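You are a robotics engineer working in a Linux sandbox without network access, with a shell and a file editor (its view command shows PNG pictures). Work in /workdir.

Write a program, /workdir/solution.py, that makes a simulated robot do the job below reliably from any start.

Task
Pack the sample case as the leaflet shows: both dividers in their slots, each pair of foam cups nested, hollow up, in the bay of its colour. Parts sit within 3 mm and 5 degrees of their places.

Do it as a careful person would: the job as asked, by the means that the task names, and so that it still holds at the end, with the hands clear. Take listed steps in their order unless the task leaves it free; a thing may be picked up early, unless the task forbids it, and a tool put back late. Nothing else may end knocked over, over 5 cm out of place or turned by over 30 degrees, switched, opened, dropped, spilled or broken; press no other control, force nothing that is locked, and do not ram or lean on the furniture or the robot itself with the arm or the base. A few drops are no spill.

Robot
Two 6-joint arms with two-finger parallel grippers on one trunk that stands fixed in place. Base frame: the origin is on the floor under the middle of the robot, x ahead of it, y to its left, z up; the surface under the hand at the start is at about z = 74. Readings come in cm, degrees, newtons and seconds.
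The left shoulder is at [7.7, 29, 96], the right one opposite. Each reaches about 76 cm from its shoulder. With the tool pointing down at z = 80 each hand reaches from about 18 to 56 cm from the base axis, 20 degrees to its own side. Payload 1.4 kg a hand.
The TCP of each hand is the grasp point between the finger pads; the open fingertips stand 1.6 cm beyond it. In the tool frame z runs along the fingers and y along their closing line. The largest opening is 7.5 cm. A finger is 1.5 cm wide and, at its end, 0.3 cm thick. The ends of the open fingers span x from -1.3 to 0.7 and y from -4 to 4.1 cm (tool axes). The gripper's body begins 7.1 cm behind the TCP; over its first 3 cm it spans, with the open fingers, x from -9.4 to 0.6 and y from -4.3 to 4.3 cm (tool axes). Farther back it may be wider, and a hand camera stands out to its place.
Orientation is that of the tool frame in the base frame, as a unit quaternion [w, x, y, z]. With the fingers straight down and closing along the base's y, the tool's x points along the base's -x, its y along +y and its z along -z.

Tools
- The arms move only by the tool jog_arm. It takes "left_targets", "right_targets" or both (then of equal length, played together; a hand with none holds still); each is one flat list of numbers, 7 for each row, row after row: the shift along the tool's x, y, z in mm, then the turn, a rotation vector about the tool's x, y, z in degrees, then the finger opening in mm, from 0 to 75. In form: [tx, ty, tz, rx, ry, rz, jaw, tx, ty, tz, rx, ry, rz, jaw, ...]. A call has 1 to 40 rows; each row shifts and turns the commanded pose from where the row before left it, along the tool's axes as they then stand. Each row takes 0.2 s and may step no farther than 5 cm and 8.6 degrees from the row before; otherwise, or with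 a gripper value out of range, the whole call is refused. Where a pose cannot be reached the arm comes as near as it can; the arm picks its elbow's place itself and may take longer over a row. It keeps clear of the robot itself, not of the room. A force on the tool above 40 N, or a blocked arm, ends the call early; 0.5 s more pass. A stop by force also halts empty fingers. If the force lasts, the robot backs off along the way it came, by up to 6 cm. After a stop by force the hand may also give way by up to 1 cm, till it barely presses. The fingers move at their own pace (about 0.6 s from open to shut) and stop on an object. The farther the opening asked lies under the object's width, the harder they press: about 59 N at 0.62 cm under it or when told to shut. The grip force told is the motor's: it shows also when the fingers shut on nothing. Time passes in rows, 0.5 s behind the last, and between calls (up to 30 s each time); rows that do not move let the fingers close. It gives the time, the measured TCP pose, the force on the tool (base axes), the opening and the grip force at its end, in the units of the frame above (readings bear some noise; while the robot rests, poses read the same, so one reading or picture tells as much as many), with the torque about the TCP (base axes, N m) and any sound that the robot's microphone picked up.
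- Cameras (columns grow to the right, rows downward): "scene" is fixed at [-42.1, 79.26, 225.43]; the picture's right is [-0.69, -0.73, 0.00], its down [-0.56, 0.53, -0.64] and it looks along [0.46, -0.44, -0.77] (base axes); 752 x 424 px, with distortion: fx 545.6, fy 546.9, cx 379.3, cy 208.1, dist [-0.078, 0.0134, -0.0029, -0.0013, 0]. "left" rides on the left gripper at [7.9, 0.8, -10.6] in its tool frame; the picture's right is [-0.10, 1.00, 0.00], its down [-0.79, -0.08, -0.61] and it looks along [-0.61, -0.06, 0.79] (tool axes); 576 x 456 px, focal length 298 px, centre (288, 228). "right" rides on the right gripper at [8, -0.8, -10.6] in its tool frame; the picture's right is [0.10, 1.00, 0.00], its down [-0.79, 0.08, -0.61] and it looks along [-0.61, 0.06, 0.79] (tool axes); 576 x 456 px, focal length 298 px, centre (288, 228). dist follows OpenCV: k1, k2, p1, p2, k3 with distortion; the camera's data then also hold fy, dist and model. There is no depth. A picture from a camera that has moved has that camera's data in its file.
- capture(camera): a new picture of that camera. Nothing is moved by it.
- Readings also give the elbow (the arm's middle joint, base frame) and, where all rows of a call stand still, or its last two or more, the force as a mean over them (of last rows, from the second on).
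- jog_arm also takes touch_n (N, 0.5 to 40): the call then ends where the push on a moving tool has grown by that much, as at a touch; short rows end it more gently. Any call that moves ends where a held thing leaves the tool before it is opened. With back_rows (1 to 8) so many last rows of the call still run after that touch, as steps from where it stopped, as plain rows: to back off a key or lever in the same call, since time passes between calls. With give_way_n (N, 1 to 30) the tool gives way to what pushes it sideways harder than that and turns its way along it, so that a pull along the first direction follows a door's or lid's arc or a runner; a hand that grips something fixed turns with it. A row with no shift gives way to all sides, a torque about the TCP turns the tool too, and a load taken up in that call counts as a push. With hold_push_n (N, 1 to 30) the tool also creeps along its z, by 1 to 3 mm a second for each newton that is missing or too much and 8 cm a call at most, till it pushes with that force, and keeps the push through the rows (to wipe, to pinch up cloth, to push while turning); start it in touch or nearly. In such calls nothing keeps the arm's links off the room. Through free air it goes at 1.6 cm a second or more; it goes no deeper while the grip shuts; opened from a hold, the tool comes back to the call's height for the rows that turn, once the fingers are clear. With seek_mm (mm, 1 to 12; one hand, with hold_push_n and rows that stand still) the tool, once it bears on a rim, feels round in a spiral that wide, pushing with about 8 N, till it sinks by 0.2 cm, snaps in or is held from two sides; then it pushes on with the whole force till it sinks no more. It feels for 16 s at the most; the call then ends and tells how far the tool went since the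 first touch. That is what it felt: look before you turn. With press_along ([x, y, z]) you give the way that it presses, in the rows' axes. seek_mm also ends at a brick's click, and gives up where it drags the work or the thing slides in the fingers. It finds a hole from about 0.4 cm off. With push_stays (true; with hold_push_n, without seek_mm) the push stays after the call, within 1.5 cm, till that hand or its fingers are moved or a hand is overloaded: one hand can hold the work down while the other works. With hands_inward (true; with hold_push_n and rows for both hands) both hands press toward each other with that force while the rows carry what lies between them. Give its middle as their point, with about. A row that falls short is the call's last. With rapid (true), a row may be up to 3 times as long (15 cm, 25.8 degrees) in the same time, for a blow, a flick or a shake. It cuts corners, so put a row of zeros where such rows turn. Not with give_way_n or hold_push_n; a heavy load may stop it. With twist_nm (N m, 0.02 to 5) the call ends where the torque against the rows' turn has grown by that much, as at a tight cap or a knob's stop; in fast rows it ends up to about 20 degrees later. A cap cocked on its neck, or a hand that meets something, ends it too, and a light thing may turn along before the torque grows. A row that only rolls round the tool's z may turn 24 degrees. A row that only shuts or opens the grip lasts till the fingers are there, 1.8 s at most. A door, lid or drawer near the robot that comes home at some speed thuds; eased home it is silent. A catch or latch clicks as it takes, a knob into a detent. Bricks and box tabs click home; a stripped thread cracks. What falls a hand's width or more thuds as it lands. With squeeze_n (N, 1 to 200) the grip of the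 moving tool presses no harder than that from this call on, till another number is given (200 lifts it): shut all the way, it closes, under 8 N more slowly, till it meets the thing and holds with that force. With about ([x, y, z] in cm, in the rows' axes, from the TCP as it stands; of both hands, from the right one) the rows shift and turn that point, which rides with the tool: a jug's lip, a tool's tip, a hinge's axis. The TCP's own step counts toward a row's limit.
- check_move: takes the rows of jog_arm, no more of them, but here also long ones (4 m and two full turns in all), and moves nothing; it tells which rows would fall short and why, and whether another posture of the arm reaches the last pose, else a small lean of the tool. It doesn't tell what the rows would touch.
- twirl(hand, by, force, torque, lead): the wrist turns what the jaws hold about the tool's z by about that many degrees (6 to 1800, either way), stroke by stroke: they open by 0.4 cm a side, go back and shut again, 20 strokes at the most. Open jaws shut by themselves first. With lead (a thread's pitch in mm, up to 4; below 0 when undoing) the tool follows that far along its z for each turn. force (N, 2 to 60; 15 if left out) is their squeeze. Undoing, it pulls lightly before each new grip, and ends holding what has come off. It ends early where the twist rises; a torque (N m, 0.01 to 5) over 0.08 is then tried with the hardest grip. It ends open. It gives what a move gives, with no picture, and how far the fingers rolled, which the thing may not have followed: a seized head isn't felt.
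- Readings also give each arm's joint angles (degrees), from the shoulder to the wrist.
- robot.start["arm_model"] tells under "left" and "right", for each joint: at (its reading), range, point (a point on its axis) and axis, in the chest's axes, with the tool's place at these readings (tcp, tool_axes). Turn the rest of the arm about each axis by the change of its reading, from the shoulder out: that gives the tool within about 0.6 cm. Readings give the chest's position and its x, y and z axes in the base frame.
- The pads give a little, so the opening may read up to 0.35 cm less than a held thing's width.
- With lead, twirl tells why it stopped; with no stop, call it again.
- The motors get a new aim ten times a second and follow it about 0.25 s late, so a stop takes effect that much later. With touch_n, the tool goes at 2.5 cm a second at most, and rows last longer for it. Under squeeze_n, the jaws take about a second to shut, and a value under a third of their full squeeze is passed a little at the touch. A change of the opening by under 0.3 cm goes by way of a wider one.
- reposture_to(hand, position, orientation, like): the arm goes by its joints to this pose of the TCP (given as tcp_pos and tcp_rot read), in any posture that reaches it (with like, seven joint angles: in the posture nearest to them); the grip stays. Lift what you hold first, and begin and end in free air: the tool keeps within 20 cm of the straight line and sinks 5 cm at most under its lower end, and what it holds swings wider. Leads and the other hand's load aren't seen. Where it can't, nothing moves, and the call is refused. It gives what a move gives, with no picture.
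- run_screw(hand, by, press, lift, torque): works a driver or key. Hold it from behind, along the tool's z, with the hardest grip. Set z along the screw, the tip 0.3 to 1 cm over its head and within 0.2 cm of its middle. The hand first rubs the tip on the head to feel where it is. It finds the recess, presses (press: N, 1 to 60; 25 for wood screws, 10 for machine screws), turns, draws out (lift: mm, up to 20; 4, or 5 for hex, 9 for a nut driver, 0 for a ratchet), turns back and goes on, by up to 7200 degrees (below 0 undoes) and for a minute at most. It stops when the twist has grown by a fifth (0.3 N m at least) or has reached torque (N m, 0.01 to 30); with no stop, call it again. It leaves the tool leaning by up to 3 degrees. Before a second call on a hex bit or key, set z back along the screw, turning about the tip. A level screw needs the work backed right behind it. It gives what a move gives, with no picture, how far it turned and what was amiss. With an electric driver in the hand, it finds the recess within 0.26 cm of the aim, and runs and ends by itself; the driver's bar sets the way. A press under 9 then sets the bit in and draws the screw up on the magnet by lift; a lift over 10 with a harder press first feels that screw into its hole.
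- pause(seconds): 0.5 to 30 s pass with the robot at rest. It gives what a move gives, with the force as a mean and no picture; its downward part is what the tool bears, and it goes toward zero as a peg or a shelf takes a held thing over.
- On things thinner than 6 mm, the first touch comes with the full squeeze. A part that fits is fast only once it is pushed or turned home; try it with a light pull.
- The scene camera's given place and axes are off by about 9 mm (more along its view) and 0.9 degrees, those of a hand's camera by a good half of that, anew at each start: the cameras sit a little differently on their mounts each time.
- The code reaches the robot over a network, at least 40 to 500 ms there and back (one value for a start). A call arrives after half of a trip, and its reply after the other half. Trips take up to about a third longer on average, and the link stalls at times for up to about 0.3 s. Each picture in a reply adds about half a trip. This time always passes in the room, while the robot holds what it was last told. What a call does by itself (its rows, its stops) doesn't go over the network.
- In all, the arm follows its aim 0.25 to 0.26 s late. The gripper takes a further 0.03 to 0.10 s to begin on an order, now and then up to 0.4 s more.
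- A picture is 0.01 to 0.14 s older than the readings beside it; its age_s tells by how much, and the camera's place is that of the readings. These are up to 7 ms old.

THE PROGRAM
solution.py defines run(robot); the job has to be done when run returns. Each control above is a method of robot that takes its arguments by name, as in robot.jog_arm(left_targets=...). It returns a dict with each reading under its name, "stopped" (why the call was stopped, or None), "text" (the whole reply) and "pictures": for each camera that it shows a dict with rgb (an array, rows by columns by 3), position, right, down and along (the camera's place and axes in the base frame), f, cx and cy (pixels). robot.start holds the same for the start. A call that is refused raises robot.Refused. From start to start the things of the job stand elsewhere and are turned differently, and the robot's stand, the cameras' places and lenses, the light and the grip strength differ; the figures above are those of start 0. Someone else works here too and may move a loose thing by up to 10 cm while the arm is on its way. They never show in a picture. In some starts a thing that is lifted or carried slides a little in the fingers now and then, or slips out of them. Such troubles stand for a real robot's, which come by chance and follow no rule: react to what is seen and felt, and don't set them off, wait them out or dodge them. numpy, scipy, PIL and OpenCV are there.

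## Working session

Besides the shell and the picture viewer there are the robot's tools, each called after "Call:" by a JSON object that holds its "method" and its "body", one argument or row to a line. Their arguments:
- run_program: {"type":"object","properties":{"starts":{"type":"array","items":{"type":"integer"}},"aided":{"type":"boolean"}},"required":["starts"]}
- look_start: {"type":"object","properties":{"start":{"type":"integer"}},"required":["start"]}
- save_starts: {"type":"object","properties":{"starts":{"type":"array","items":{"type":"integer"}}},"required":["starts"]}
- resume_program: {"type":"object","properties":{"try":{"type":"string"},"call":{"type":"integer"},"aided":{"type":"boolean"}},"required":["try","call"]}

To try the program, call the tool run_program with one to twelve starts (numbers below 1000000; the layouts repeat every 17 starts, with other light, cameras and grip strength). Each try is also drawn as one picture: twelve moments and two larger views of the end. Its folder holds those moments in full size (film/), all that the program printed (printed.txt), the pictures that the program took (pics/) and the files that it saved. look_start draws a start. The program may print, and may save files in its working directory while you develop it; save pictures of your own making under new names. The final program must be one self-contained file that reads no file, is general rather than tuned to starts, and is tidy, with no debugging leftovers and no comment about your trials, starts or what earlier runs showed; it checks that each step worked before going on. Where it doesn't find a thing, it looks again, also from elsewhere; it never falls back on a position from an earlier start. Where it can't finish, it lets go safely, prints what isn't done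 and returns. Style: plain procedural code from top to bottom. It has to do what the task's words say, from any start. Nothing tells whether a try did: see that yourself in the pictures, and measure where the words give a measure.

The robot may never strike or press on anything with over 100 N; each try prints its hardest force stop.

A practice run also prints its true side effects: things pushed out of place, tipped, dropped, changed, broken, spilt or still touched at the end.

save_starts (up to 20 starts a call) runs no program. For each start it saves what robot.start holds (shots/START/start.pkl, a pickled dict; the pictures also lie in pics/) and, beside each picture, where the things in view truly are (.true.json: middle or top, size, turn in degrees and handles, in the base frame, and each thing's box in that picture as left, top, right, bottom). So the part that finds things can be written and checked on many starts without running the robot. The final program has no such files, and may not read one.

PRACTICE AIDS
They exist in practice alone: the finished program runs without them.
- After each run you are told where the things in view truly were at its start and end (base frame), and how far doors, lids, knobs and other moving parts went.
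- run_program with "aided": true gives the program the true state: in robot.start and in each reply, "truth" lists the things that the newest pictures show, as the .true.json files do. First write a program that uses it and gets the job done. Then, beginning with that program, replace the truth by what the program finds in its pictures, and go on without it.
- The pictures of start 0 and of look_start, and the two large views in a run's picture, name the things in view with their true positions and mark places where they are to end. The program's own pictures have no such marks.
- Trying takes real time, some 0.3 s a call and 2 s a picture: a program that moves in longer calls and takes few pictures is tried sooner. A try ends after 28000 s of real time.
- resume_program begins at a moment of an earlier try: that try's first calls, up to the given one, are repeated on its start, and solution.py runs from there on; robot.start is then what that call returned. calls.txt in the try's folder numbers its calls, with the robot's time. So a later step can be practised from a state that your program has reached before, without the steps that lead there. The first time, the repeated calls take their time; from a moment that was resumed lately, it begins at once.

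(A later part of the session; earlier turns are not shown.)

```bash
cd /workdir/dev; cat p6_calib.py p7_find.py p8_grip.py
```

```text
# ---------------------------------------------------------------- learning the arms' flaws from the case

def convincing(fit, count=120):
    return fit['share'] > 0.6 and fit['count'] > count


def sighting(arm, view, fit):
    """What one picture of the case says: the reading, the case as the camera saw it, and the weight of that."""
    spread = np.linalg.inv(fit['information'] + 1e-6 * np.eye(6)) + np.linalg.inv(loose(0.06, 0.12) ** 2)
    return dict(arm=arm, read=view['read'], seen=inverse(view['pose']) @ fit['pose'],
                weight=np.linalg.cholesky(np.linalg.inv(spread)).T, discs=disc_tones(view, fit['pose']))


def calibrate(world, sightings):
    """Fit both arms' flaws and the case's place to the sightings. Gives the worst misfit, in standard deviations."""
    def adopt(values):
        world['case']['pose'] = shift(*values[:2]) @ turn(z=values[2])
        misfits = []
        for arm, flaws in zip(world['arms'], values[3:].reshape(2, -1)):
            arm['flaws'] = FLAW_USUAL + FLAW_SPREAD * flaws
            own = [s for s in sightings if s['arm'] is arm]
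            if own:
                read, seen, weight = [np.array([s[key] for s in own]) for key in ('read', 'seen', 'weight')]
                miss = offset(true_tool(arm, read) @ camera_seat(arm) @ seen, world['case']['pose'])
                misfits.append(np.einsum('nij,nj->ni', weight, miss))
        return np.vstack(misfits)

    case = world['case']['pose']
    start = np.r_[case[:2, 3], heading(case), *[(arm['flaws'] - FLAW_USUAL) / FLAW_SPREAD for arm in world['arms']]]
    best = least_squares(lambda values: np.r_[adopt(values).ravel(), values[3:]], start, max_nfev=5).x
    return np.abs(adopt(best)).max()


def first_sighting(world, arm):
    """Look for the case from one high viewpoint after another."""
    for x, y in itertools.product((44, 56, 34), (0, 18, -18)):
        distance, slant, yaw = grid([36, 40, 44], [25, 32, 39, 46], np.arange(-60, 61, 10))
        target = [x, y, 0] if world['case']['pose'] is None else world['case']['pose'][:3, 3] + [x - 44, y, 0]
        choices = best_first(world, arm, viewpoints(arm, target, distance, slant, yaw), (distance + slant) / 30)
        if not len(choices):
            continue
        travel(world, arm, choices, jaw=0)
        view = look(world, arm)
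        fit = search_case(world, view, 4)
        if convincing(fit, 250):
            if world['case']['pose'] is None:
                world['home'] = world['case']['pose'] = levelled(fit['pose'])
            return sighting(arm, view, fit)
    raise Trouble('the case is not to be seen')


def further_sighting(world, arm, sightings):
    """See the case from the posture that differs most from those so far."""
    distance, slant, yaw, twist = grid([24, 29, 34], [5, 18, 31, 44], np.arange(-180, 180, 15), [-40, -20, 0, 20, 40])
    poses = viewpoints(arm, world['case']['pose'][:3, 3], distance, slant, yaw, twist)
    earlier = posture(arm, np.array([s['read'] for s in sightings if s['arm'] is arm]))
    novelty = length((posture(arm, poses)[:, None] - earlier) * [2, 1.5, 1, 1, 1, 0.5]).min(1)
    travel(world, arm, best_first(world, arm, poses, -np.minimum(novelty, 45 * len(earlier)), room=10))
    view = look(world, arm)
    fit = fit_case(world, view, world['case']['pose'], (10, 7, 5, 3, 2, 2), loose(1.5, 3))
    if not convincing(fit, 200):
        fit = search_case(world, view, 3)
    return [sighting(arm, view, fit)] if convincing(fit, 200) else []


def learn_arms(world):
    """Calibrate both arms on the case; begin anew if the pictures disagree, as when the case is moved meanwhile."""
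    for attempt in range(3):
        sightings = []
        for arm, count in zip(world['arms'] * 2, (6, 7, 1)):
            take_over(world, arm)
            for _ in range(count):
                known = sum(s['arm'] is arm for s in sightings)
                world['doubt'] = 2.5 if known < 3 else 1.0
                sightings += further_sighting(world, arm, sightings) if known else [first_sighting(world, arm)]
                misfit = calibrate(world, sightings)
                if attempt == 0 and misfit < 5:
                    world['home'] = world['case']['pose']
                log('calib', arm['hand'], len(sightings), misfit, world['case']['pose'][:2, 3], heading(world['case']['pose']))
        if misfit < 5 and len(sightings) >= 11:
            left, right = [apply(mounting(arm), arm['base']) - arm['base'] for arm in world['arms']]
            world.update(doubt=0.0, platform=shift(*(left + right) / 2) @ turn(z=right[0] - left[0]))
            for arm in world['arms']:
                arm['discs'] = np.nanmedian([s['discs'] for s in sightings if s['arm'] is arm], axis=0)
            return
    raise Trouble('the pictures of the case do not agree with each other')


def make_world(robot):
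    return dict(arms=[make_arm(robot, hand) for hand in HANDS], case=dict(pose=None), things=[], home=shift(38),
                platform=np.eye(4), doubt=2.5)


# ---------------------------------------------------------------- finding cups and dividers

# For each divider: the colour mix that rises toward it, its tint, and its heading in the case.
DIVIDERS = {'blue': dict(key=np.array([-0.7, -0.3, 1.0]), tint=[-0.5, -0.9], yaw=90),
            'yellow': dict(key=np.array([0.5, 0.5, -1.0]), tint=[0.25, 0.9], yaw=0)}


def bowl_points(x, y):
    return stack(x, y, np.interp(np.hypot(x, y), *CUP_INSIDE.T))


def through_mouth(points, eye):
    """Which points inside a cup can be seen from the eye, both in the cup's frame."""
    rise = eye[..., 2:] - points[..., 2:]
    crossing = points + (eye - points) * (CUP_TOP - points[..., 2:]) / np.where(np.abs(rise) < 1e-6, 1e-6, rise)
    return (length(crossing[..., :2]) < CUP_RADIUS - 0.2) & (eye[..., 2] > CUP_TOP)


def cup_tone(view, T, boxes=(), cups=()):
    """The usual tone of the inside of a cup at T, or None where too little of it shows."""
    points = bowl_points(*np.vstack([ring(r, 0, 24) for r in (2, 3, 4)])[:, :2].T)
    points = apply(T, points[through_mouth(points, apply(inverse(T), view['pose'][:3, 3]))])
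    points = points[in_sight(view, points, boxes, cups)] if len(points) else points
    return np.median(tone(sample(view['image'], project(view, points))), axis=0) if len(points) > 8 else None


def cup_edges(T, view):
    """A cup's outline along its rim and along its wall, and the borders of its stripe, as far as they face the eye."""
    uv = project(view, apply(T, CUP_HULL))
    hull = CUP_HULL[cv2.convexHull(uv.astype(np.float32), returnPoints=False)[:, 0]]
    ahead = np.roll(hull, -1, 0) - hull
    long = length(ahead) > 0.9
    points = np.vstack([hull, hull[long] + ahead[long] / 2])
    outline = np.c_[points, unit(np.vstack([np.cross(UP, hull), ahead[long]])), 2.3 * UP - points]
    on_rim = points[:, 2] > CUP_TOP - 0.01
    stripe = []
    for side in (-1, 1):
        points = bowl_points(np.arange(-4.65, 4.7, 0.3), side * STRIPE)
        rows = np.c_[points, unit(np.gradient(points, axis=0)), np.tile([0, side, 0], (len(points), 1))]
        stripe.append(rows[through_mouth(points, apply(inverse(T), view['pose'][:3, 3]))])
    return [moved_edges(T, edges) for edges in (outline[on_rim], outline[~on_rim], np.vstack(stripe))]


def fit_cup(world, views, T, weight, cup=None, reaches=(8, 6, 4, 3, 2, 2), expected=None):
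    boxes, cups = solids(world, [cup])
    cups = [other for other in cups if length(other[:3, 3] - T[:3, 3]) > 5]

    def outline(T, view, reach):
        rim, wall, stripe = [visible(view, edges, boxes, cups) for edges in cup_edges(T, view)]
        inside = cup_tone(view, T, boxes, cups)
        return [(rim, None, inside), (wall, None, None), (stripe, None, inside)]
    fit = fit_edges(T, views, outline, reaches, weight, expected)
    fit['tone'] = cup_tone(views[0], fit['pose'], boxes, cups)
    fit['stripe'] = stripe_contrast(views[0], fit['pose'])
    return fit


def stripe_contrast(view, T):
    """How well the picture shows a stripe where a cup at T would have it."""
    x = np.arange(-4.2, 4.3, 0.6)
    lines = [bowl_points(x, y) for y in (0, -1, 1)]
    eye = apply(inverse(T), view['pose'][None, :3, 3])
    uv = [project(view, apply(T, line)) for line in lines]
    seen = through_mouth(lines[0], eye) & (sample(view['free'], uv[0]) > 0.9)
    middle, left, right = [tone(sample(view['image'], each)) for each in uv]
    contrast = np.minimum(length(middle - left), length(middle - right)) - 0.7 * length(left - right)
    return (np.clip(contrast, 0, 0.3) * seen).sum(-1) / (seen.sum(-1) + 2)


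def good_cup(fit, count=45):
    return fit['share'] > 0.72 and fit['count'] > count and fit['stripe'] > 0.025 and fit['tone'] is not None


def cup_near(world, view, T, cup=None):
    """The best fit of a cup whose rim appears about where that of a level cup at T would."""
    tilt, toward, yaw = grid([0, 14, 28], np.radians(np.arange(0, 360, 45)), np.arange(0, 180, 4))
    rim = shift(z=CUP_TOP - 0.4)
    poses = T @ rim @ turn(tilt * np.cos(toward), tilt * np.sin(toward)) @ turn(z=yaw) @ inverse(rim)
    contrast = stripe_contrast(view, poses)
    fits = []
    while len(fits) < 5 and contrast.max() > 0.015 and not any(good_cup(f) and f['share'] > 0.85 for f in fits):
        k = np.argmax(contrast * ((tilt == 0) | bool(fits)))
        fits.append(fit_cup(world, [view], poses[k], loose([2, 2, 0.7], [12, 12, 10]), cup))
        contrast[(tilt == tilt[k]) & ((toward == toward[k]) | (tilt == 0))] = 0
    return max(fits, key=lambda fit: fit['share'] * good_cup(fit), default=None)


def cups_in(world, view):
    """Fits of all the cups that stand in the picture."""
    out = ring(1, 0, 80)
    rim = np.c_[CUP_RADIUS * out + CUP_TOP * UP, np.cross(UP, out), out]
    found = []
    for score, T in search(view, [rim], [0], 10):
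        if score > 14 and all(length(T[:2, 3] - fit['pose'][:2, 3]) > 6 for fit in found):
            fit = cup_near(world, view, T)
            if fit and good_cup(fit) and -1.5 < fit['pose'][2, 3] < 5:
                found.append(fit)
    return found


def divider_edges(T, view):
    """The edges of a divider's outline and of its upper face, each marked toward the inside."""
    eye = apply(inverse(T), view['pose'][:3, 3])
    upper = np.argmax(np.abs(T[2, :3]))
    pixels = 2 * PLATE[[1, 2, 1]] * np.abs(eye) / (eye @ eye) * view['f']
    facing = (np.abs(eye) > PLATE) & ((pixels > 7) | [True, upper == 1, True])
    edges = []
    for axis, a, b in itertools.permutations(range(3)):
        for sa, sb in itertools.product((-1, 1), repeat=2):
            front, beside = facing[a] and sa * eye[a] > 0, facing[b] and sb * eye[b] > 0
            if front and (not beside or a == upper and pixels[a] > 4):
                start = PLATE * (sa * np.eye(3)[a] + sb * np.eye(3)[b] - np.eye(3)[axis])
                step = (0.5, 0.1, 0.25)[axis]
                edges.append(edge(start, start + 2 * PLATE * np.eye(3)[axis], -sb * np.eye(3)[b], step))
    return moved_edges(T, np.vstack(edges))


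def fit_divider(world, views, T, weight, divider, reaches=(10, 7, 5, 3, 2, 2), expected=None):
    boxes, cups = solids(world, [divider])

    def outline(T, view, reach):
        key = DIVIDERS[divider['name']]['key'] if reach > 2 else None
        return [(visible(view, divider_edges(T, view), boxes, cups), key, None)]
    return fit_edges(T, views, outline, reaches, weight, expected)


def good_divider(fit, count=50):
    return fit['share'] > 0.7 and fit['count'] > count


def divider_colour(view, divider):
    """How strongly each pixel has the divider's colour."""
    along = unit(DIVIDERS[divider['name']]['tint'])
    tint = tone(view['image'])[..., 1:] - view['discs'][3, 1:]
    return np.clip(tint @ along - 2 * np.abs(tint @ [along[1], -along[0]]) - 0.22, 0, 0.2).astype(np.float32)


def divider_in(world, view, divider):
    """The best fit of the divider, standing or lying with both its ends in the picture, or None."""
    colour = divider_colour(view, divider)
    fits = []
    for middle in (shift(z=PLATE[2]), shift(z=PLATE[1]) @ turn(x=90)):
        top = np.abs(middle[:3, :3] @ PLATE) * [[1, 1, 2], [-1, 1, 2], [-1, -1, 2], [1, -1, 2], [1, 1, 2]]
        outline = np.vstack([edge(a, b, UP) for a, b in zip(top, top[1:])])
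        for score, T in search(dict(view, image=np.dstack([300 * colour] * 3)), [outline], np.arange(0, 180, 3), 3):
            if score < 10 or apply(inverse(world['home']), T[:3, 3])[0] > CASE_OUT + 2:
                continue
            T = T @ middle
            fit = fit_divider(world, [view], T, hinged(T, T, [1.5, 0.7, 0.3], [0.3, 0.5, 3]), divider)
            face = apply(fit['pose'], stack(*grid(np.linspace(-10.7, 10.7, 12), [0], [0.5, 2])))
            seen = in_sight(view, face, *solids(world, [divider]))
            coloured = seen & (sample(colour, project(view, face)) > 0)
            if good_divider(fit) and coloured[:2].any() and coloured[-2:].any() and coloured.sum() > 0.6 * seen.sum():
                fits.append(fit)
    return max(fits, key=lambda fit: fit['count'] * fit['share'], default=None)


def measure_platform(world, views):
    """Find the dark front face of the robot's platform, under whose edge things may stand."""
    half = PLATFORM[1]
    edges = np.vstack([edge([half[0], -30, z], [half[0], 30, z], -np.sign(z) * UP, 0.4) for z in (half[2], -half[2])])
    expected = world['platform'] @ PLATFORM[0]
    fits = [fit_edges(shift(x) @ expected, [view], lambda T, view, _: [(visible(view, moved_edges(T, edges)), -GREY, None)],
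                      (8, 5, 3, 2), loose([1, 0.01, 0.15], [0.2, 0.01, 1]))
            for view in views for x in np.arange(-2, 2.1, 0.5)]
    shifts, support = np.array([[fit['pose'][0, 3] - expected[0, 3], fit['count'] * fit['share']] for fit in fits]).T
    votes = support * (np.abs(shifts[:, None] - shifts) < 0.35)
    best = votes[votes.sum(1).argmax()]
    if best.sum() > 80:
        world['platform'] = shift(np.average(shifts, weights=best)) @ world['platform']


# ---------------------------------------------------------------- choosing grips

LEAN, CUP_DEPTH = 33.0, 0.55
OPEN = {'cup': 2.0, 'divider': 1.5}
LOOSE = {'cup': 0.85, 'divider': 0.9}
SHUT = 0.5


def cup_grips():
    """Tool poses in a cup's frame that pinch its rim, twice (as taken and as held), and their costs."""
    azimuth, flip, twist = grid(np.arange(0, 360, 3), [0, 180], [0, 10, 20])
    wall = turn(z=azimuth) @ shift(0, 4.97, 3.62) @ turn(x=180 - LEAN) @ turn(z=flip)
    grips = wall @ shift(z=CUP_DEPTH) @ turn(y=-twist) @ shift(-0.15, 0, -TIP)
    return grips, grips, twist / 40


def divider_grips():
    """Tool poses in a standing divider's frame, the poses once it hangs free between the pads, and their costs."""
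    along, flip, pitch, lean = grid([-6, -4.5, -3, 3, 4.5, 6], [0, 180], [-20, -10, 0, 10, 20],
                                    [0, -10, 10, -20, 20, -26, 26, -32, 32])
    top = shift(along, 0, PLATE[2] - np.where(lean == 0, 1.0, 0.45))
    hand = turn(z=flip) @ turn(y=180 - pitch) @ shift(0.3, 0, -0.8)
    holds = top @ hand
    end_unseen = inverse(holds)[:, 0, 3] > 0
    return top @ turn(x=lean) @ hand, holds, np.abs(along) / 15 + np.abs(pitch) / 40 + np.abs(lean) / 3 + end_unseen


def backed(T, height=CLUTTER_TOP + 1.2):
    """The tool drawn back along its fingers until their tips stand at the given height."""
    tip = T[..., 2, 3] + TIP * T[..., 2, 2]
    return T @ shift(z=-np.maximum(height - tip, 2) / np.maximum(-T[..., 2, 2], 0.4))


def way_up(world, thing, T):
    """Three shifts that take a thing from T up into free air, out from the platform's edge if it stands near that."""
    skin = apply(T, SKIN[thing['kind']])
    first, margin = (0.4, 1.2) if thing['kind'] == 'cup' else (1.7, 4.5)
    away = max(0, apply(world['platform'] @ PLATFORM[0], PLATFORM[1])[0] + margin - skin[:, 0].min())
    return shift([0, away, away], 0, [first, 1.4 * first, max(CLUTTER_TOP + 0.9 - skin[:, 2].min(), 2 * first)])


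def release_tools(thing, goal, holds):
    """Tool poses for letting go at the goal. A cup is kept high enough for the outer finger to clear the cup below,
    and as far toward the fingers as it will slide off them."""
    if thing['kind'] == 'divider':
        return shift(z=0.05) @ place_of(goal) @ holds
    tips = apply(holds, finger_section(TIP, 0, 1)[[0, 2]])
    depth = (stack(CUP_RADIUS - length(tips[..., :2]), 3.6 - tips[..., 2]) @ [0.545, 0.839]).max(-1)
    lift = np.clip((depth + 0.1) / 0.839 - NESTED, 0.08, 0.6) if goal['layer'] else np.full(depth.shape, 0.1)
    outward = unit(tips.mean(-2) * [1, 1, 0])
    return place_of(goal) @ pose(np.eye(3), lift[..., None] * (UP + 0.55 * outward)) @ holds


def rating(world, arm, thing, T, tools, width, enough):
    """Cost of taking or leaving the thing at T with each of the tool poses: infinite without reach or room there, on
    the way that the open fingers take, and on the way with the thing."""
    touched = [thing] + [t for t in world['things'] if t['kind'] == 'cup' and t['pose'] is not None
                         and length(place_of(t)[:3, 3] - T[:3, 3]) < 2]
    empty = np.stack([tools, tools @ shift(z=-1), backed(tools)], axis=1)
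    laden = way_up(world, thing, T) @ tools[:, None]
    room = joint_room(arm, reading_for(arm, np.concatenate([empty, laden], axis=1))).min(1)
    gap = np.full(len(tools), -1.0)
    some = room > 3
    if some.any():
        gap[some] = clearance(world, arm, tools[some], width, touched)
        some &= gap > enough
    if some.any():
        gap[some] = np.minimum(clearance(world, arm, empty[some], width, touched).min(1),
                               clearance(world, arm, laden[some], SHUT, touched).min(1))
    cost = np.maximum(0, 1 - room / 18) ** 2 * 3 + np.maximum(0, 1 - gap / (0.4 + 3 * max(enough, 0))) * 2
    return np.where(gap > enough, cost, np.inf)


def goal_rating(world, arm, thing, goal, holds, enough=0.03):
    return rating(world, arm, thing, place_of(goal), release_tools(thing, goal, holds), LOOSE[thing['kind']], enough)


def best_move(world, thing, goals):
    """The cheapest way to take a thing to one of the goals, or None. In the case the fingers open only a little."""
    start = place_of(thing)
    grips, holds, base = cup_grips() if thing['kind'] == 'cup' else divider_grips()
    width, enough = (LOOSE[thing['kind']], 0.03) if over_case(world, start) else (OPEN[thing['kind']], 0.25)
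    best = dict(cost=np.inf)
    for arm in world['arms']:
        taking = base + rating(world, arm, thing, start, start @ grips, width, enough)
        some = np.flatnonzero(np.isfinite(taking))
        for goal in goals if len(some) else ():
            cost = taking[some] + goal_rating(world, arm, thing, goal, holds[some])
            if cost.min() < best['cost']:
                k = some[cost.argmin()]
                best = dict(cost=cost.min(), arm=arm, grip=grips[k], hold=holds[k], width=width)
    return best if np.isfinite(best['cost']) else None


def over_case(world, T):
    return np.abs(apply(inverse(world['case']['pose']), T[:3, 3])[:2]).max() < CASE_OUT


def places_of(world, thing):
    """Where the thing belongs in the case; either end may point either way."""
    if thing['kind'] == 'divider':
        place = shift(z=FLOOR + PLATE[2]) @ turn(z=DIVIDERS[thing['name']]['yaw'])
    else:
        place = shift(*BAYS[thing['bay'], :2], FLOOR + NESTED * thing['layer']) @ turn(z=90)
    return [dict(pose=place @ turn(z=yaw), carrier=world['case'], layer=thing['layer']) for yaw in (0, 180)]


def free_spots(world, cup, near):
    """Goals on the board where a cup can wait, the roomiest ones close to the point `near`."""
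    spots = apply(world['home'], stack(*grid(np.arange(-14, 7, 2), np.arange(-38, 39, 2)), 0))
    boxes, cups = solids(world, [cup])
    room = distance_to(spots + 3.5 * UP, boxes + [(world['platform'] @ shift(z=-3) @ PLATFORM[0], PLATFORM[1])], cups, -20)
    inside = np.abs(apply(inverse(world['case']['pose']), spots)[:, :2]).max(1) < CASE_OUT
    clips = np.abs(apply(inverse(world['home']), spots)[:, 1]) < 15
    cost = np.where(inside | clips | (room < 6), np.inf, length(spots - near) / 10 - np.minimum(room, 9))
    goals = []
    for _ in range(2):
        if np.isfinite(cost).any():
            spot = spots[cost.argmin()]
            goals += [dict(pose=shift(*spot[:2]) @ turn(z=yaw), carrier=None, layer=0) for yaw in range(0, 360, 45)]
            cost[length(spots - spot) < 12] = np.inf
    return goals
```

```bash
cd /workdir/dev; cat p9_track.py pa_handle.py pb_main.py dbg.py lib.py sub.py v.py tr.py mkres.py t19.py
```

```text
# ---------------------------------------------------------------- keeping track of things

def make_things():
    things = [dict(kind='divider', name=name) for name in DIVIDERS]
    things += [dict(kind='cup', name=name, bay=bay) for bay, name in enumerate(BAY_NAMES) for _ in (0, 1)]
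    return [dict(thing, pose=None, carrier=None, last=None, packed=False, layer=0, tries=0) for thing in things]


def called(thing):
    return f"{thing['name']} {thing['kind']}"


def lose(thing):
    thing.update(last=place_of(thing)[:3, 3], pose=None, carrier=None, packed=False)


def fit_thing(world, views, T, weight, thing, reaches=(8, 6, 4, 3, 2, 2)):
    if thing['kind'] == 'cup':
        fit = fit_cup(world, views, T, weight, thing, reaches)
        return dict(fit, good=good_cup(fit, 35))
    fit = fit_divider(world, views, T, weight, thing, reaches)
    return dict(fit, good=good_divider(fit, 25))


def sight_case(world, view):
    """The case's pose as this picture shows it, or None."""
    weight = loose([0.3, 0.3, 0.15], [0.3, 0.3, 0.7])
    fit = fit_case(world, view, levelled(world['case']['pose']), (7, 5, 3, 2, 2), weight)
    log('   case', offset(fit['pose'], world['case']['pose']), fit['count'], fit['share'])
    return fit['pose'] if convincing(fit, 40) else None


def at_rest(world, view, fit, cup):
    """A cup's pose from its fit; one that is nearly level is taken to stand on its foot."""
    T = fit['pose']
    if tilt_of(T) < 7:
        T = levelled(T @ shift(z=CUP_TOP), T[2, 3])
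        T = fit_cup(world, [view], T, loose([0.5, 0.5, 0.3], [0.1, 0.1, 5]), cup, (4, 3, 2))['pose']
    return T


def notice(world, view):
    """Note the cups and missing dividers that the picture shows."""
    for fit in cups_in(world, view):
        bay = np.argmin(length((fit['tone'] + [0.12, 0, 0] - view['discs']) * [0.6, 1, 1]))
        pair = [t for t in world['things'] if t.get('bay') == bay and all(t is not arm['thing'] for arm in world['arms'])]
        distances = [5 if t['pose'] is None else length(place_of(t)[:3, 3] - fit['pose'][:3, 3]) for t in pair]
        for distance, k in sorted(zip(distances, range(2))):
            if not pair[k]['packed']:
                put(pair[k], at_rest(world, view, fit, pair[k]))
                log('   noticed', pair[k]['name'], distance, pair[k]['pose'][:3, 3], tilt_of(pair[k]['pose']))
            if not pair[k]['packed'] or distance < 3:
                break
    for divider in world['things'][:2]:
        fit = divider_in(world, view, divider) if divider['pose'] is None else None
        if fit:
            put(divider, fit['pose'])
            log('   noticed', divider['name'], fit['pose'][:3, 3], heading(fit['pose']), tilt_of(fit['pose']))


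def look_at(world, target, slants=(0, 10, 20, 30, 40), distances=(30, 34), toward=None):
    """A picture of the target, taken by a free hand and, if given, looking about toward that heading; or None."""
    distance, slant, yaw, twist = grid(distances, slants, np.arange(-180, 180, 15), [0, 20, -20])
    askew = wrap(yaw, 90) / 80 if toward is None else wrap(yaw - toward) / 40
    penalty = np.abs(slant - slants[0]) / 25 + np.abs(distance - distances[0]) / 20 + np.abs(askew)
    for arm in world['arms'] if target[1] > 0 else world['arms'][::-1]:
        poses = viewpoints(arm, target, distance, slant, yaw, twist)
        if arm['thing'] is None and (joint_room(arm, reading_for(arm, poses)) > 5).any():
            take_over(world, arm)
            choices = best_first(world, arm, poses, penalty)
            if len(choices):
                travel(world, arm, choices, jaw=0)
                return look(world, arm)
    return None


def survey(world, wanted, near=None):
    """Look over the table, beginning near the given point, until the wanted things are all found."""
    spots = [(-16, 0), (-8, 24), (-11, 41), (8, 39), (-8, -24), (-11, -41), (8, -39), (8, 21), (8, -21), (0, 0)]
    spots = apply(world['home'], [(x, y, 2) for x, y in spots])
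    if near is not None:
        spots = np.vstack([[near[0], near[1], 2], spots[np.argsort(length(spots - near))]])
    views = []
    for slants, spot in itertools.product(((0, 10, 20, 30, 40), (40, 30, 20)), spots):
        if all(thing['pose'] is not None for thing in wanted):
            break
        view = look_at(world, spot, slants, (34, 30))
        if view is not None:
            notice(world, view)
            views.append(view)
    return views


def find_case(world):
    """Look at the case from above, and search for it if it has been moved. Gives the picture."""
    for x, y in ((0, 0), (0, 12), (0, -12), (-10, 0)):
        view = look_at(world, world['case']['pose'][:3, 3] + [x, y, 2], (15, 25, 35), (34, 30, 38))
        if view is not None:
            case = sight_case(world, view)
            if case is None:
                fit = search_case(world, view, 0)
                case = fit['pose'] if convincing(fit) else None
            if case is not None:
                world['case']['pose'] = case
                return view
    raise Trouble('the case is not to be seen')


def inspect(world, view, thing, strict=1.0):
    """Measure a thing in the case and note whether it sits in its place. An upper cup also tells of the lower one:
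    their walls have the same centre."""
    fit = fit_thing(world, [view], place_of(thing), loose(0.4, 3), thing)
    if not fit['good']:
        log('INSPECT unseen', called(thing), fit['count'], fit['share'], fit.get('stripe'))
        return None
    T = fit['pose']
    goal = min(map(place_of, places_of(world, thing)), key=lambda goal: apart(T, goal)[1])
    marks = [[0, 0, 0], [0, 0, 1.8], [0, 0, CUP_BALL * thing['layer']]] if thing['kind'] == 'cup' else [[-9, 0, 2], [9, 0, 2]]
    misses = length((apply(T, marks) - apply(goal, marks)) * [1, 1, 0.6])
    thing['packed'] = misses.max() < 0.28 - 0.07 * strict and apart(T, goal)[1] < 4.5 - strict
    thing['rests_badly'] = thing['layer'] == 1 and misses[-1] > 0.28 - 0.07 * strict
    put(thing, goal if thing['packed'] and thing['kind'] == 'divider' else T, world['case'])
    log('INSPECT', called(thing), thing['layer'], thing['packed'], misses, offset(T, goal), fit['count'], fit['share'])
    return thing['packed']


def inspect_closely(world, thing, strict):
    """Inspect a thing in the case from the side, from one viewpoint after another until it is seen."""
    middle = place_of(thing)[:3, 3]
    first = heading(place_of(thing)) + 70 if thing['kind'] == 'divider' else -90 * np.sign(middle[1])
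    for toward in first + np.array([0, 120, 240]):
        view = look_at(world, middle + 2 * UP, (35, 45, 25), (21, 24, 28) if thing['kind'] == 'cup' else (28, 32), toward)
        case = None if view is None else sight_case(world, view)
        if case is not None:
            world['case']['pose'] = case
            if inspect(world, view, thing, strict) is not None:
                return
    lose(thing)


def review(world):
    """Find the case anew, and check all that is packed and not covered."""
    view = find_case(world)
    for thing in world['things']:
        covered = any(t['packed'] and t['layer'] > thing['layer'] and t.get('bay') == thing.get('bay') for t in world['things'])
        if thing['packed'] and not covered:
            inspect_closely(world, thing, 0)


# ---------------------------------------------------------------- handling

SQUEEZE = 15


def firmly(stopped):
    if stopped:
        raise Trouble(f'the arm was stopped ({stopped})')


def sight_resting(world, arm, thing):
    """Look at a thing that the hand is about to take. Tells whether it is about where it was thought to be."""
    view, before = look(world, arm), place_of(thing)
    play = ([0.6, 0.6, 0.3], [3, 3, 4]) if thing['kind'] == 'cup' else ([0.3, 0.4, 0.1], [0.3, 0.3, 1])
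    fit = fit_thing(world, [view], before, hinged(before, before, *play), thing)
    log('   resting', thing['name'], offset(fit['pose'], before), fit['count'], fit['share'], fit['good'])
    if not fit['good']:
        lose(thing)
        raise Trouble(f'the {called(thing)} is not where it was')
    put(thing, fit['pose'], thing['carrier'])
    distance, angle = apart(fit['pose'], before)
    return distance < 0.8 and angle < 6


def sight_held(world, arm, views):
    """Measure how the thing sits in the fingers. Its own hand's camera sees a divider only edge on."""
    thing, pads = arm['thing'], true_tool(arm) @ shift(0, 0, 1.1)
    edge_on = thing['kind'] == 'divider' and len(views) == 1
    play = ([0.3, 0.15, 0.02], [0.2, 0.2, 1.5]) if edge_on else ([0.5, 0.15, 0.3], [2, 5, 2.5])
    fits = []
    for swing, slip in ((0, 0), (8, 0), (-8, 0), (0, 0.5), (18, 0.3), (-18, 0.3), (30, 0.3), (-30, 0.3)):
        T = pads @ shift(z=slip) @ turn(y=swing) @ inverse(pads) @ place_of(thing)
        fits.append(fit_thing(world, views, T, hinged(T, pads, *play), thing))
        if fits[-1]['good'] and (fits[-1]['share'] > 0.82 or edge_on):
            break
    fit = max(fits, key=lambda fit: fit['good'] * fit['share'] * fit['count'])
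    log('   held', thing['name'], hinged(fit['pose'], pads, 1, 1) @ offset(fit['pose'], place_of(thing)), fit['count'], fit['share'], fit['good'], len(fits), 'width', arm['width'])
    if not fit['good']:
        lose(thing)
        arm['thing'] = None
        raise Trouble(f'the {called(thing)} is not in the fingers')
    put(thing, fit['pose'], arm)


def pick_up(world, thing, move):
    """Take the thing with the planned grip and lift it clear."""
    arm, grip = move['arm'], move['grip']
    log('move', called(thing), arm['hand'], move['cost'])
    take_over(world, arm)
    travel(world, arm, backed(place_of(thing) @ grip), jaw=10 * move['width'])
    for back in (2, 0):
        if not sight_resting(world, arm, thing):
            raise Trouble(f'the {called(thing)} has shifted')
        tool = place_of(thing) @ grip @ shift(z=-back)
        firmly(slide(arm, tool, 0.8))
        settle(arm, tool, 0.12 if back else 0.06, 3)
    if apart(true_tool(arm), tool)[0] > 0.25:
        raise Trouble(f'the fingers do not get to the {called(thing)}')
    log('   at grip', offset(true_tool(arm), tool))
    start = place_of(thing)
    set_jaw(arm, 0, squeeze_n=SQUEEZE)
    thing.update(carrier=arm, pose=inverse(move['hold']), packed=False)
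    arm['thing'] = thing
    for lift in way_up(world, thing, start):
        firmly(slide(arm, lift @ tool, 1.0))
    jog(arm, rest=2)
    sight_held(world, arm, [look(world, arm)])


def tool_for(arm, goal, lift=np.eye(4)):
    """The tool pose that holds the thing ready to be let go at the goal, shifted by lift."""
    return lift @ release_tools(arm['thing'], goal, inverse(arm['thing']['pose']))


def post_watcher(world, arm, goal):
    """Bring the other hand's camera to where it sees the face of the divider that the arm is about to insert."""
    other, T = partner(world, arm), place_of(goal)
    distance, slant, yaw, twist = grid([26, 30, 34, 38], [40, 48, 56, 64], np.arange(-180, 180, 10), [0, 20, -20])
    poses = viewpoints(other, T[:3, 3] + 3 * UP, distance, slant, yaw, twist)
    askew = np.abs(wrap(yaw - heading(T) - 90, 90))
    eyes = (poses @ other['seat'])[:, :3, 3]
    targets = apply(T, [[-11, 0, 4], [0, 0, 4], [11, 0, 4]])
    sights = targets + np.linspace(0.15, 1, 8)[:, None, None] * (eyes[:, None, None] - targets)
    balls, radii = arm_balls(arm, true_tool(arm))
    hidden = ((length(sights[..., None, :] - balls) - radii).min((1, 3)) < 1).sum(1)
    penalty = (askew / 35) ** 2 + distance / 12 + np.abs(slant - 56) / 25 + 2 * hidden
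    clear = joint_room(other, reading_for(other, poses)) > 5
    clear[clear] = partner_gap(world, other, poses[clear], tool_for(arm, goal)) > 1.5
    travel(world, other, best_first(world, other, poses[clear], penalty[clear]), jaw=0)


def sight_work(world, arm, goal, watched=False):
    """Measure the case and the held thing anew, if `watched` with the other hand's camera as well."""
    views = [look(world, arm)]
    if goal['carrier'] is not None:
        case = sight_case(world, views[0])
        if case is None:
            raise Trouble('the case is not where it was')
        world['case']['pose'] = case
    if watched:
        view = look(world, partner(world, arm))
        seen = sight_case(world, view)
        if seen is None:
            raise Trouble('the other hand does not see the case')
        views.append(dict(view, pose=world['case']['pose'] @ inverse(seen) @ view['pose']))
    sight_held(world, arm, views)


def steer(world, arm, goal, height, within, tries=4):
    """Bring the held thing to a height over its goal, and correct it by the pictures. Tells how far off it stays."""
    thing = arm['thing']
    divider = thing['kind'] == 'divider'
    for _ in range(tries):
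        tool = tool_for(arm, goal, shift(z=height))
        firmly(slide(arm, tool, 0.8))
        settle(arm, tool, 0.5 * within, 11 if divider else 5, 5 if tries > 1 else 1)
        sight_work(world, arm, goal, divider)
        wanted = tool_for(arm, goal, shift(z=height)) @ thing['pose']
        miss = length((apply(place_of(thing), SKIN[thing['kind']]) - apply(wanted, SKIN[thing['kind']])) * [1, 1, 0.6]).max()
        log('   at', height, 'miss', miss, offset(place_of(thing), wanted), 'tool', offset(true_tool(arm), tool))
        if miss < within:
            break
    return miss


def let_go(arm):
    """Open the fingers a little, if they hold something, and draw them out along themselves."""
    thing = arm['thing']
    if thing is not None:
        put(thing, place_of(thing))
        set_jaw(arm, 10 * LOOSE[thing['kind']])
        arm['thing'] = None
    tool = true_tool(arm)
    if tool[2, 3] + TIP * tool[2, 2] < CLUTTER_TOP + 0.6:
        slide(arm, tool @ shift(z=-1.6), 0.5)
        slide(arm, backed(tool))
        jog(arm, rest=1)


def set_down(world, arm, goal):
    """Carry the held thing to the goal, lower it under the cameras' watch, let it go and see how it sits."""
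    thing = arm['thing']
    high = way_up(world, thing, place_of(goal))[-1]
    take_over(world, arm)
    travel(world, arm, tool_for(arm, goal, high))
    sight_work(world, arm, goal)
    if thing['kind'] == 'divider':
        post_watcher(world, arm, goal)
        sight_work(world, arm, goal, True)
        for height, within, tries in ((4.85, 0.1, 6), (3.8, 0.25, 1), (1.8, 0.3, 1), (0, 0.2, 2)):
            if steer(world, arm, goal, height, within, tries) > 2 * within:
                raise Trouble(f'the {called(thing)} does not go into its slots')
    else:
        steer(world, arm, goal, high[2, 3] - 1, 0.4, 2)
        if steer(world, arm, goal, 0.8, 0.15, 3) > 0.5:
            raise Trouble(f'the {called(thing)} does not get down to its place')
        tool = tool_for(arm, goal)
        firmly(slide(arm, tool, 0.5))
        settle(arm, tool, 0.06, 4)
        log('   release', offset(true_tool(arm), tool), 'lift', (tool @ thing['pose'])[2, 3] - place_of(goal)[2, 3], 'gap', clearance(world, arm, true_tool(arm), LOOSE['cup'], [t for t in world['things'] if t.get('bay') == thing['bay']]), 'az', unit((true_tool(arm) - place_of(goal))[:2, 3]))
    let_go(arm)
    thing.update(pose=goal['pose'], carrier=goal['carrier'])
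    if goal['carrier'] is not None:
        thing['tries'] += 1
        strict = 1.0 if thing['tries'] < 3 else 0.3
        view = look(world, arm)
        case = sight_case(world, view)
        if case is not None:
            world['case']['pose'] = case
        if thing['kind'] == 'divider' or case is None or not inspect(world, view, thing, strict):
            inspect_closely(world, thing, strict)


# ---------------------------------------------------------------- the job

def next_thing(world):
    """The first thing in the leaflet's order that is not packed, or None. Of two like cups, a missing one or the one
    nearer to the case comes first."""
    for divider in world['things'][:2]:
        if not divider['packed']:
            return divider
    for layer, bay in itertools.product((0, 1), range(len(BAYS))):
        waiting = [t for t in world['things'] if t.get('bay') == bay and not t['packed']]
        if len(waiting) == 2 - layer:
            cup = min(waiting, key=lambda t: 0 if t['pose'] is None else length((place_of(t) - world['case']['pose'])[:3, 3]))
            cup['layer'] = layer
            return cup
    return None


def take(world, thing):
    """Pick the thing up with a grip for its place or, failing that, for a spot from where it can be taken anew."""
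    if thing['pose'] is None:
        survey(world, [thing], thing['last'])
        if thing['pose'] is None:
            raise Trouble(f'the {called(thing)} is not to be seen')
    move = None if thing.get('rests_badly') else best_move(world, thing, places_of(world, thing))
    if move is None and thing['kind'] == 'cup':
        move = best_move(world, thing, free_spots(world, thing, place_of(thing)[:3, 3]))
    if move is None:
        raise Trouble(f'there is no grip for the {called(thing)}')
    pick_up(world, thing, move)


def deliver(world, arm):
    """Bring the held thing to its place or, if the grip does not allow that, set it down to be taken anew."""
    thing = arm['thing']
    choices = [] if thing.get('rests_badly') else [places_of(world, thing)]
    if thing['kind'] == 'cup':
        choices.append(free_spots(world, thing, place_of(thing)[:3, 3]))
    for goals in choices:
        costs = [goal_rating(world, arm, thing, goal, inverse(thing['pose'])[None], -0.06)[0] for goal in goals]
        log('   deliver', np.array(costs))
        if np.isfinite(costs).any():
            set_down(world, arm, goals[np.argmin(costs)])
            if goals[0]['carrier'] is None and thing.pop('rests_badly', False):
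                for cup in world['things']:
                    if cup['packed'] and cup.get('bay') == thing['bay']:
                        inspect_closely(world, cup, 1)
            return
    raise Trouble(f'the {called(thing)} cannot be set down as it is held')


def get_clear(world):
    """Bring both hands up into free air, with what they still hold."""
    for arm in world['arms']:
        if arm['thing'] is not None:
            try:
                sight_held(world, arm, [look(world, arm)])
            except Trouble as trouble:
                print(trouble)
        if arm['thing'] is None:
            if arm['jaw'] < 10 * SHUT and true_tool(arm)[2, 3] < 2 * CLUTTER_TOP:
                set_jaw(arm, 10 * LOOSE['cup'])
            let_go(arm)
        else:
            slide(arm, way_up(world, arm['thing'], place_of(arm['thing']))[-1] @ true_tool(arm), 1.0)


def pack(world):
    """Work through the steps, taking stock after any trouble, until a last review finds everything in place."""
    troubles, reviewed = 0, True
    for _ in range(70):
        try:
            holders = [arm for arm in world['arms'] if arm['thing'] is not None]
            if holders:
                deliver(world, holders[0])
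            elif not reviewed:
                review(world)
                reviewed = True
                if next_thing(world) is None:
                    return
            elif next_thing(world) is None:
                reviewed = False
            else:
                take(world, next_thing(world))
        except Trouble as trouble:
            print(trouble)
            log('TROUBLE', trouble)
            troubles, reviewed = troubles + 1, False
            if troubles > 8:
                return
            get_clear(world)


def run(robot):
    world = make_world(robot)
    learn_arms(world)
    world['things'] = make_things()
    measure_platform(world, survey(world, world['things']))
    pack(world)
    find_case(world)
    print('Not packed:', [called(t) for t in world['things'] if not t['packed']])


import pickle as _pk, time as _time
np.set_printoptions(precision=2, suppress=True, linewidth=200)
_LOG = open('log.txt', 'w')
_VIEWS = []
def log(*a):
    print(*[round(x, 2) if isinstance(x, float) else x for x in a], file=_LOG, flush=True)
def _snap(world):
    import copy
    w = dict(world, arms=[{k: v for k, v in a.items()} for a in world['arms']])
    robots = [a['robot'] for a in world['arms']]
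    for a in world['arms']: a['robot'] = None
    w = copy.deepcopy(world)
    for a, r in zip(world['arms'], robots): a['robot'] = r
    return w
_N = [0]
def look(world, arm):
    import inspect as _insp
    reply = arm['robot'].capture(camera=arm['hand'])
    picture = reply['pictures'][arm['hand']]
    who = '<'.join(f.function for f in _insp.stack()[1:4])
    _pk.dump(dict(world=_snap(world), hand=arm['hand'], picture=picture, who=who, truth=reply.get('truth')), open('view%03d.pkl' % _N[0], 'wb'))
    log('[view %d]' % _N[0], arm['hand'], who)
    world['truth'] = reply.get('truth')
    _N[0] += 1
    return make_view(world, arm, picture)
import glob, pickle, types, json, time, sys
for _f in sorted(glob.glob('/workdir/dev/p[0-9a-z]_*.py')): exec(compile(open(_f).read(), _f, 'exec'))
from mont import mont
np.set_printoptions(precision=2, suppress=True, linewidth=170)
def fake(s): return types.SimpleNamespace(start=pickle.load(open(f'/workdir/shots/{s}/start.pkl','rb')))
def truth(s): return json.load(open(f'/workdir/shots/{s}/pics/000_scene.true.json'))['things']
def draw(view, pts, zoom=1, colour=(0,255,0), im=None):
    if im is None: im=cv2.resize((255*(np.clip(view['image'],0,255)[...,::-1]/255)**.8).astype(np.uint8),None,fx=zoom,fy=zoom,interpolation=cv2.INTER_CUBIC)
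    if len(pts):
        for p in (project(view,pts[:,:3])+.5)*zoom-.5:
            if np.abs(p).max()<5000: cv2.circle(im,tuple((p*16).astype(int)),10,colour,-1,cv2.LINE_AA,4)
    return im
def log(*a): print(*[round(x, 2) if isinstance(x, float) else x for x in a])
def saved(run, n):
    d=pickle.load(open(f'/workdir/runs/{run}/view{n:03d}.pkl','rb')); W=d['world']; a=[x for x in W['arms'] if x['hand']==d['hand']][0]
    return W,a,make_view(W,a,d['picture']),d
class Fake:
    Refused=RuntimeError
    def __init__(s,n):
        s.start=fake(n).start; s.T={h:read_pose(s.start,h) for h in HANDS}; s.w={h:7.5 for h in HANDS}; s.rows=0
    def jog_arm(s,left_targets=None,right_targets=None,**o):
        h='left' if left_targets else 'right'
        for r in np.reshape(left_targets or right_targets,(-1,7)):
            assert length(r[:3])<50 and length(r[3:6])<8.6,r
            s.T[h]=s.T[h]@nudged(np.eye(4),r[:6]/[10,10,10,1,1,1]); s.w[h]=r[6]/10; s.rows+=1
        q=Rotation.from_matrix(s.T[h][:3,:3]).as_quat()
        return {'stopped':None,h+'_tcp_pos':s.T[h][:3,3]+BOARD_HEIGHT*UP,h+'_tcp_rot':q[[3,0,1,2]],h+'_gripper_width':s.w[h]}
def true_world(s):
    r=Fake(s); W=make_world(r); tr=truth(s); c=[t for t in tr if t['name']=='sample case'][0]['centre']
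    W.update(home=shift(c[0],c[1]),doubt=0); W['case']['pose']=W['home']
    for name,t in zip(DIVIDERS,tr[:2]): W['things'].append(dict(kind='divider',name=name,carrier=None,pose=shift(*t['centre'][:2],2.2)@turn(z=90)))
    for b,t in zip((0,0,1,1,2,2,3,3),[t for t in tr if t['name']=='foam cup']):
        side=np.sign(t['centre'][1]-c[1])
        W['things'].append(dict(kind='cup',name='cup%d'%b,bay=b,carrier=None,pose=shift(*t['centre'][:2],t['centre'][2]-74.8)@turn(x=-side*t['tilt'])@turn(z=t['yaw'])@shift(z=-1.8)))
    return W
def sub(f,a,b):
    s=open(f).read(); assert s.count(a)==1,(f,s.count(a),a); open(f,'w').write(s.replace(a,b))
def cut(f,a,b,new):
    s=open(f).read(); i=s.index(a); j=s.index(b,i+1) if b else len(s); open(f,'w').write(s[:i]+new+s[j:])
# v.py run n1 n2 ... : montage with the world's model drawn
from lib import *
run=sys.argv[1]; ims=[]; labs=[]; zoom=float(__import__('os').environ.get('Z',1))
for n in map(int,sys.argv[2:]):
    W,a,v,d=saved(run,n); im=draw(v,[],zoom)
    if not __import__('os').environ.get('RAW'):
        b,c=solids(W)
        draw(v,visible(v,moved_edges(W['case']['pose'],np.vstack([FLOOR_EDGES,RIM_EDGES])),b,c),zoom,im=im)
        for t in W['things']:
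            if t['pose'] is None: continue
            e=np.vstack(cup_edges(place_of(t),v)) if t['kind']=='cup' else divider_edges(place_of(t),v)
            draw(v,visible(v,e,*solids(W,[t])),zoom,(0,0,255),im)
    ims.append(im); labs.append('%d %s %s'%(n,a['hand'],d['who'][:40]))
mont(ims,'../tmp/m.png',int(__import__('os').environ.get('C',3)),1,labs)
# true poses of cups in the case whenever they change
from lib import *
run=sys.argv[1]; last={}
for f in sorted(glob.glob(f'/workdir/runs/{run}/view*.pkl')):
    d=pickle.load(open(f,'rb')); tr=d['truth']
    if not tr: continue
    if isinstance(tr,dict): tr=tr.get('things',tr)
    c=[t for t in tr if t['name']=='sample case']
    if c: C=c[0]
    out={}
    for t in tr:
        if t['name'] in('foam cup',) and max(abs(t['centre'][0]-C['centre'][0]),abs(t['centre'][1]-C['centre'][1]))<11 and t['centre'][2]<78.6:
            e=(np.array(t['centre'])-C['centre'])@turn(z=C['yaw']+90)[:3,:3]; k=(e[0]<0)*2+(e[1]<0); 
            out.setdefault(k,[]).append('%s(%.1f %.1f %.1f y%d t%d)'%(BAY_NAMES[k][:2],t['centre'][2],*(e[:2]-5.8*np.sign(e[:2])),wrap(t['yaw']-C['yaw'],90),t['tilt']))
    s=' '.join(' '.join(sorted(v)) for k,v in out.items() if sorted(v)!=last.get(k))
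    if s: print(f[-7:-4],d['who'][:16].ljust(16),C['centre'][:2],C['yaw'],s)
    last.update({k:sorted(v) for k,v in out.items()})
# mkres.py run viewN -> res.py with the embedded world; prints the call number
import sys,pickle,base64,zlib
run,n=sys.argv[1],int(sys.argv[2])
d=pickle.load(open(f'/workdir/runs/{run}/view{n:03d}.pkl','rb')); W=d['world']; W.pop('truth',None)
calls=[l.split()[0] for l in open(f'/workdir/runs/{run}/calls.txt') if 'capture' in l]
import glob
first=int(sorted(glob.glob(f'/workdir/runs/{run}/view*.pkl'))[0][-7:-4])
total=len(glob.glob(f'/workdir/runs/{run}/view*.pkl'))
print('call',calls[n-first+len(calls)-total],d['who'])
open('res.py','w').write(f'''
def resumed(robot):
    import base64, zlib
    world = _pk.loads(zlib.decompress(base64.b64decode({base64.b64encode(zlib.compress(pickle.dumps(W)))!r})))
    for a in world['arms']: a['robot'] = robot
    return world
''')
from lib import *
for s in range(17):
    W=true_world(s); out=[]; t0=time.time(); C=W['case']['pose']
    for th in W['things'][:2]:
        th['layer']=0
        m=best_move(W,th,places_of(W,th))
        out.append('None' if m is None else '%s %.1f u%.0f l%.0f'%(m['arm']['hand'][0],m['cost'],inverse(m['hold'])[0,3],np.degrees(np.arcsin(m['grip'][1,2]))))
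        put(th,place_of(places_of(W,th)[0]))
    for th in W['things'][2:]:
        o=[]
        for layer in (0,1):
            th['layer']=layer; m=best_move(W,th,places_of(W,th))
            o.append(' -- ' if m is None else '%s%.1f'%(m['arm']['hand'][0],m['cost']))
        out.append('/'.join(o))
    print(s,' | '.join(out),round(time.time()-t0,1))
```

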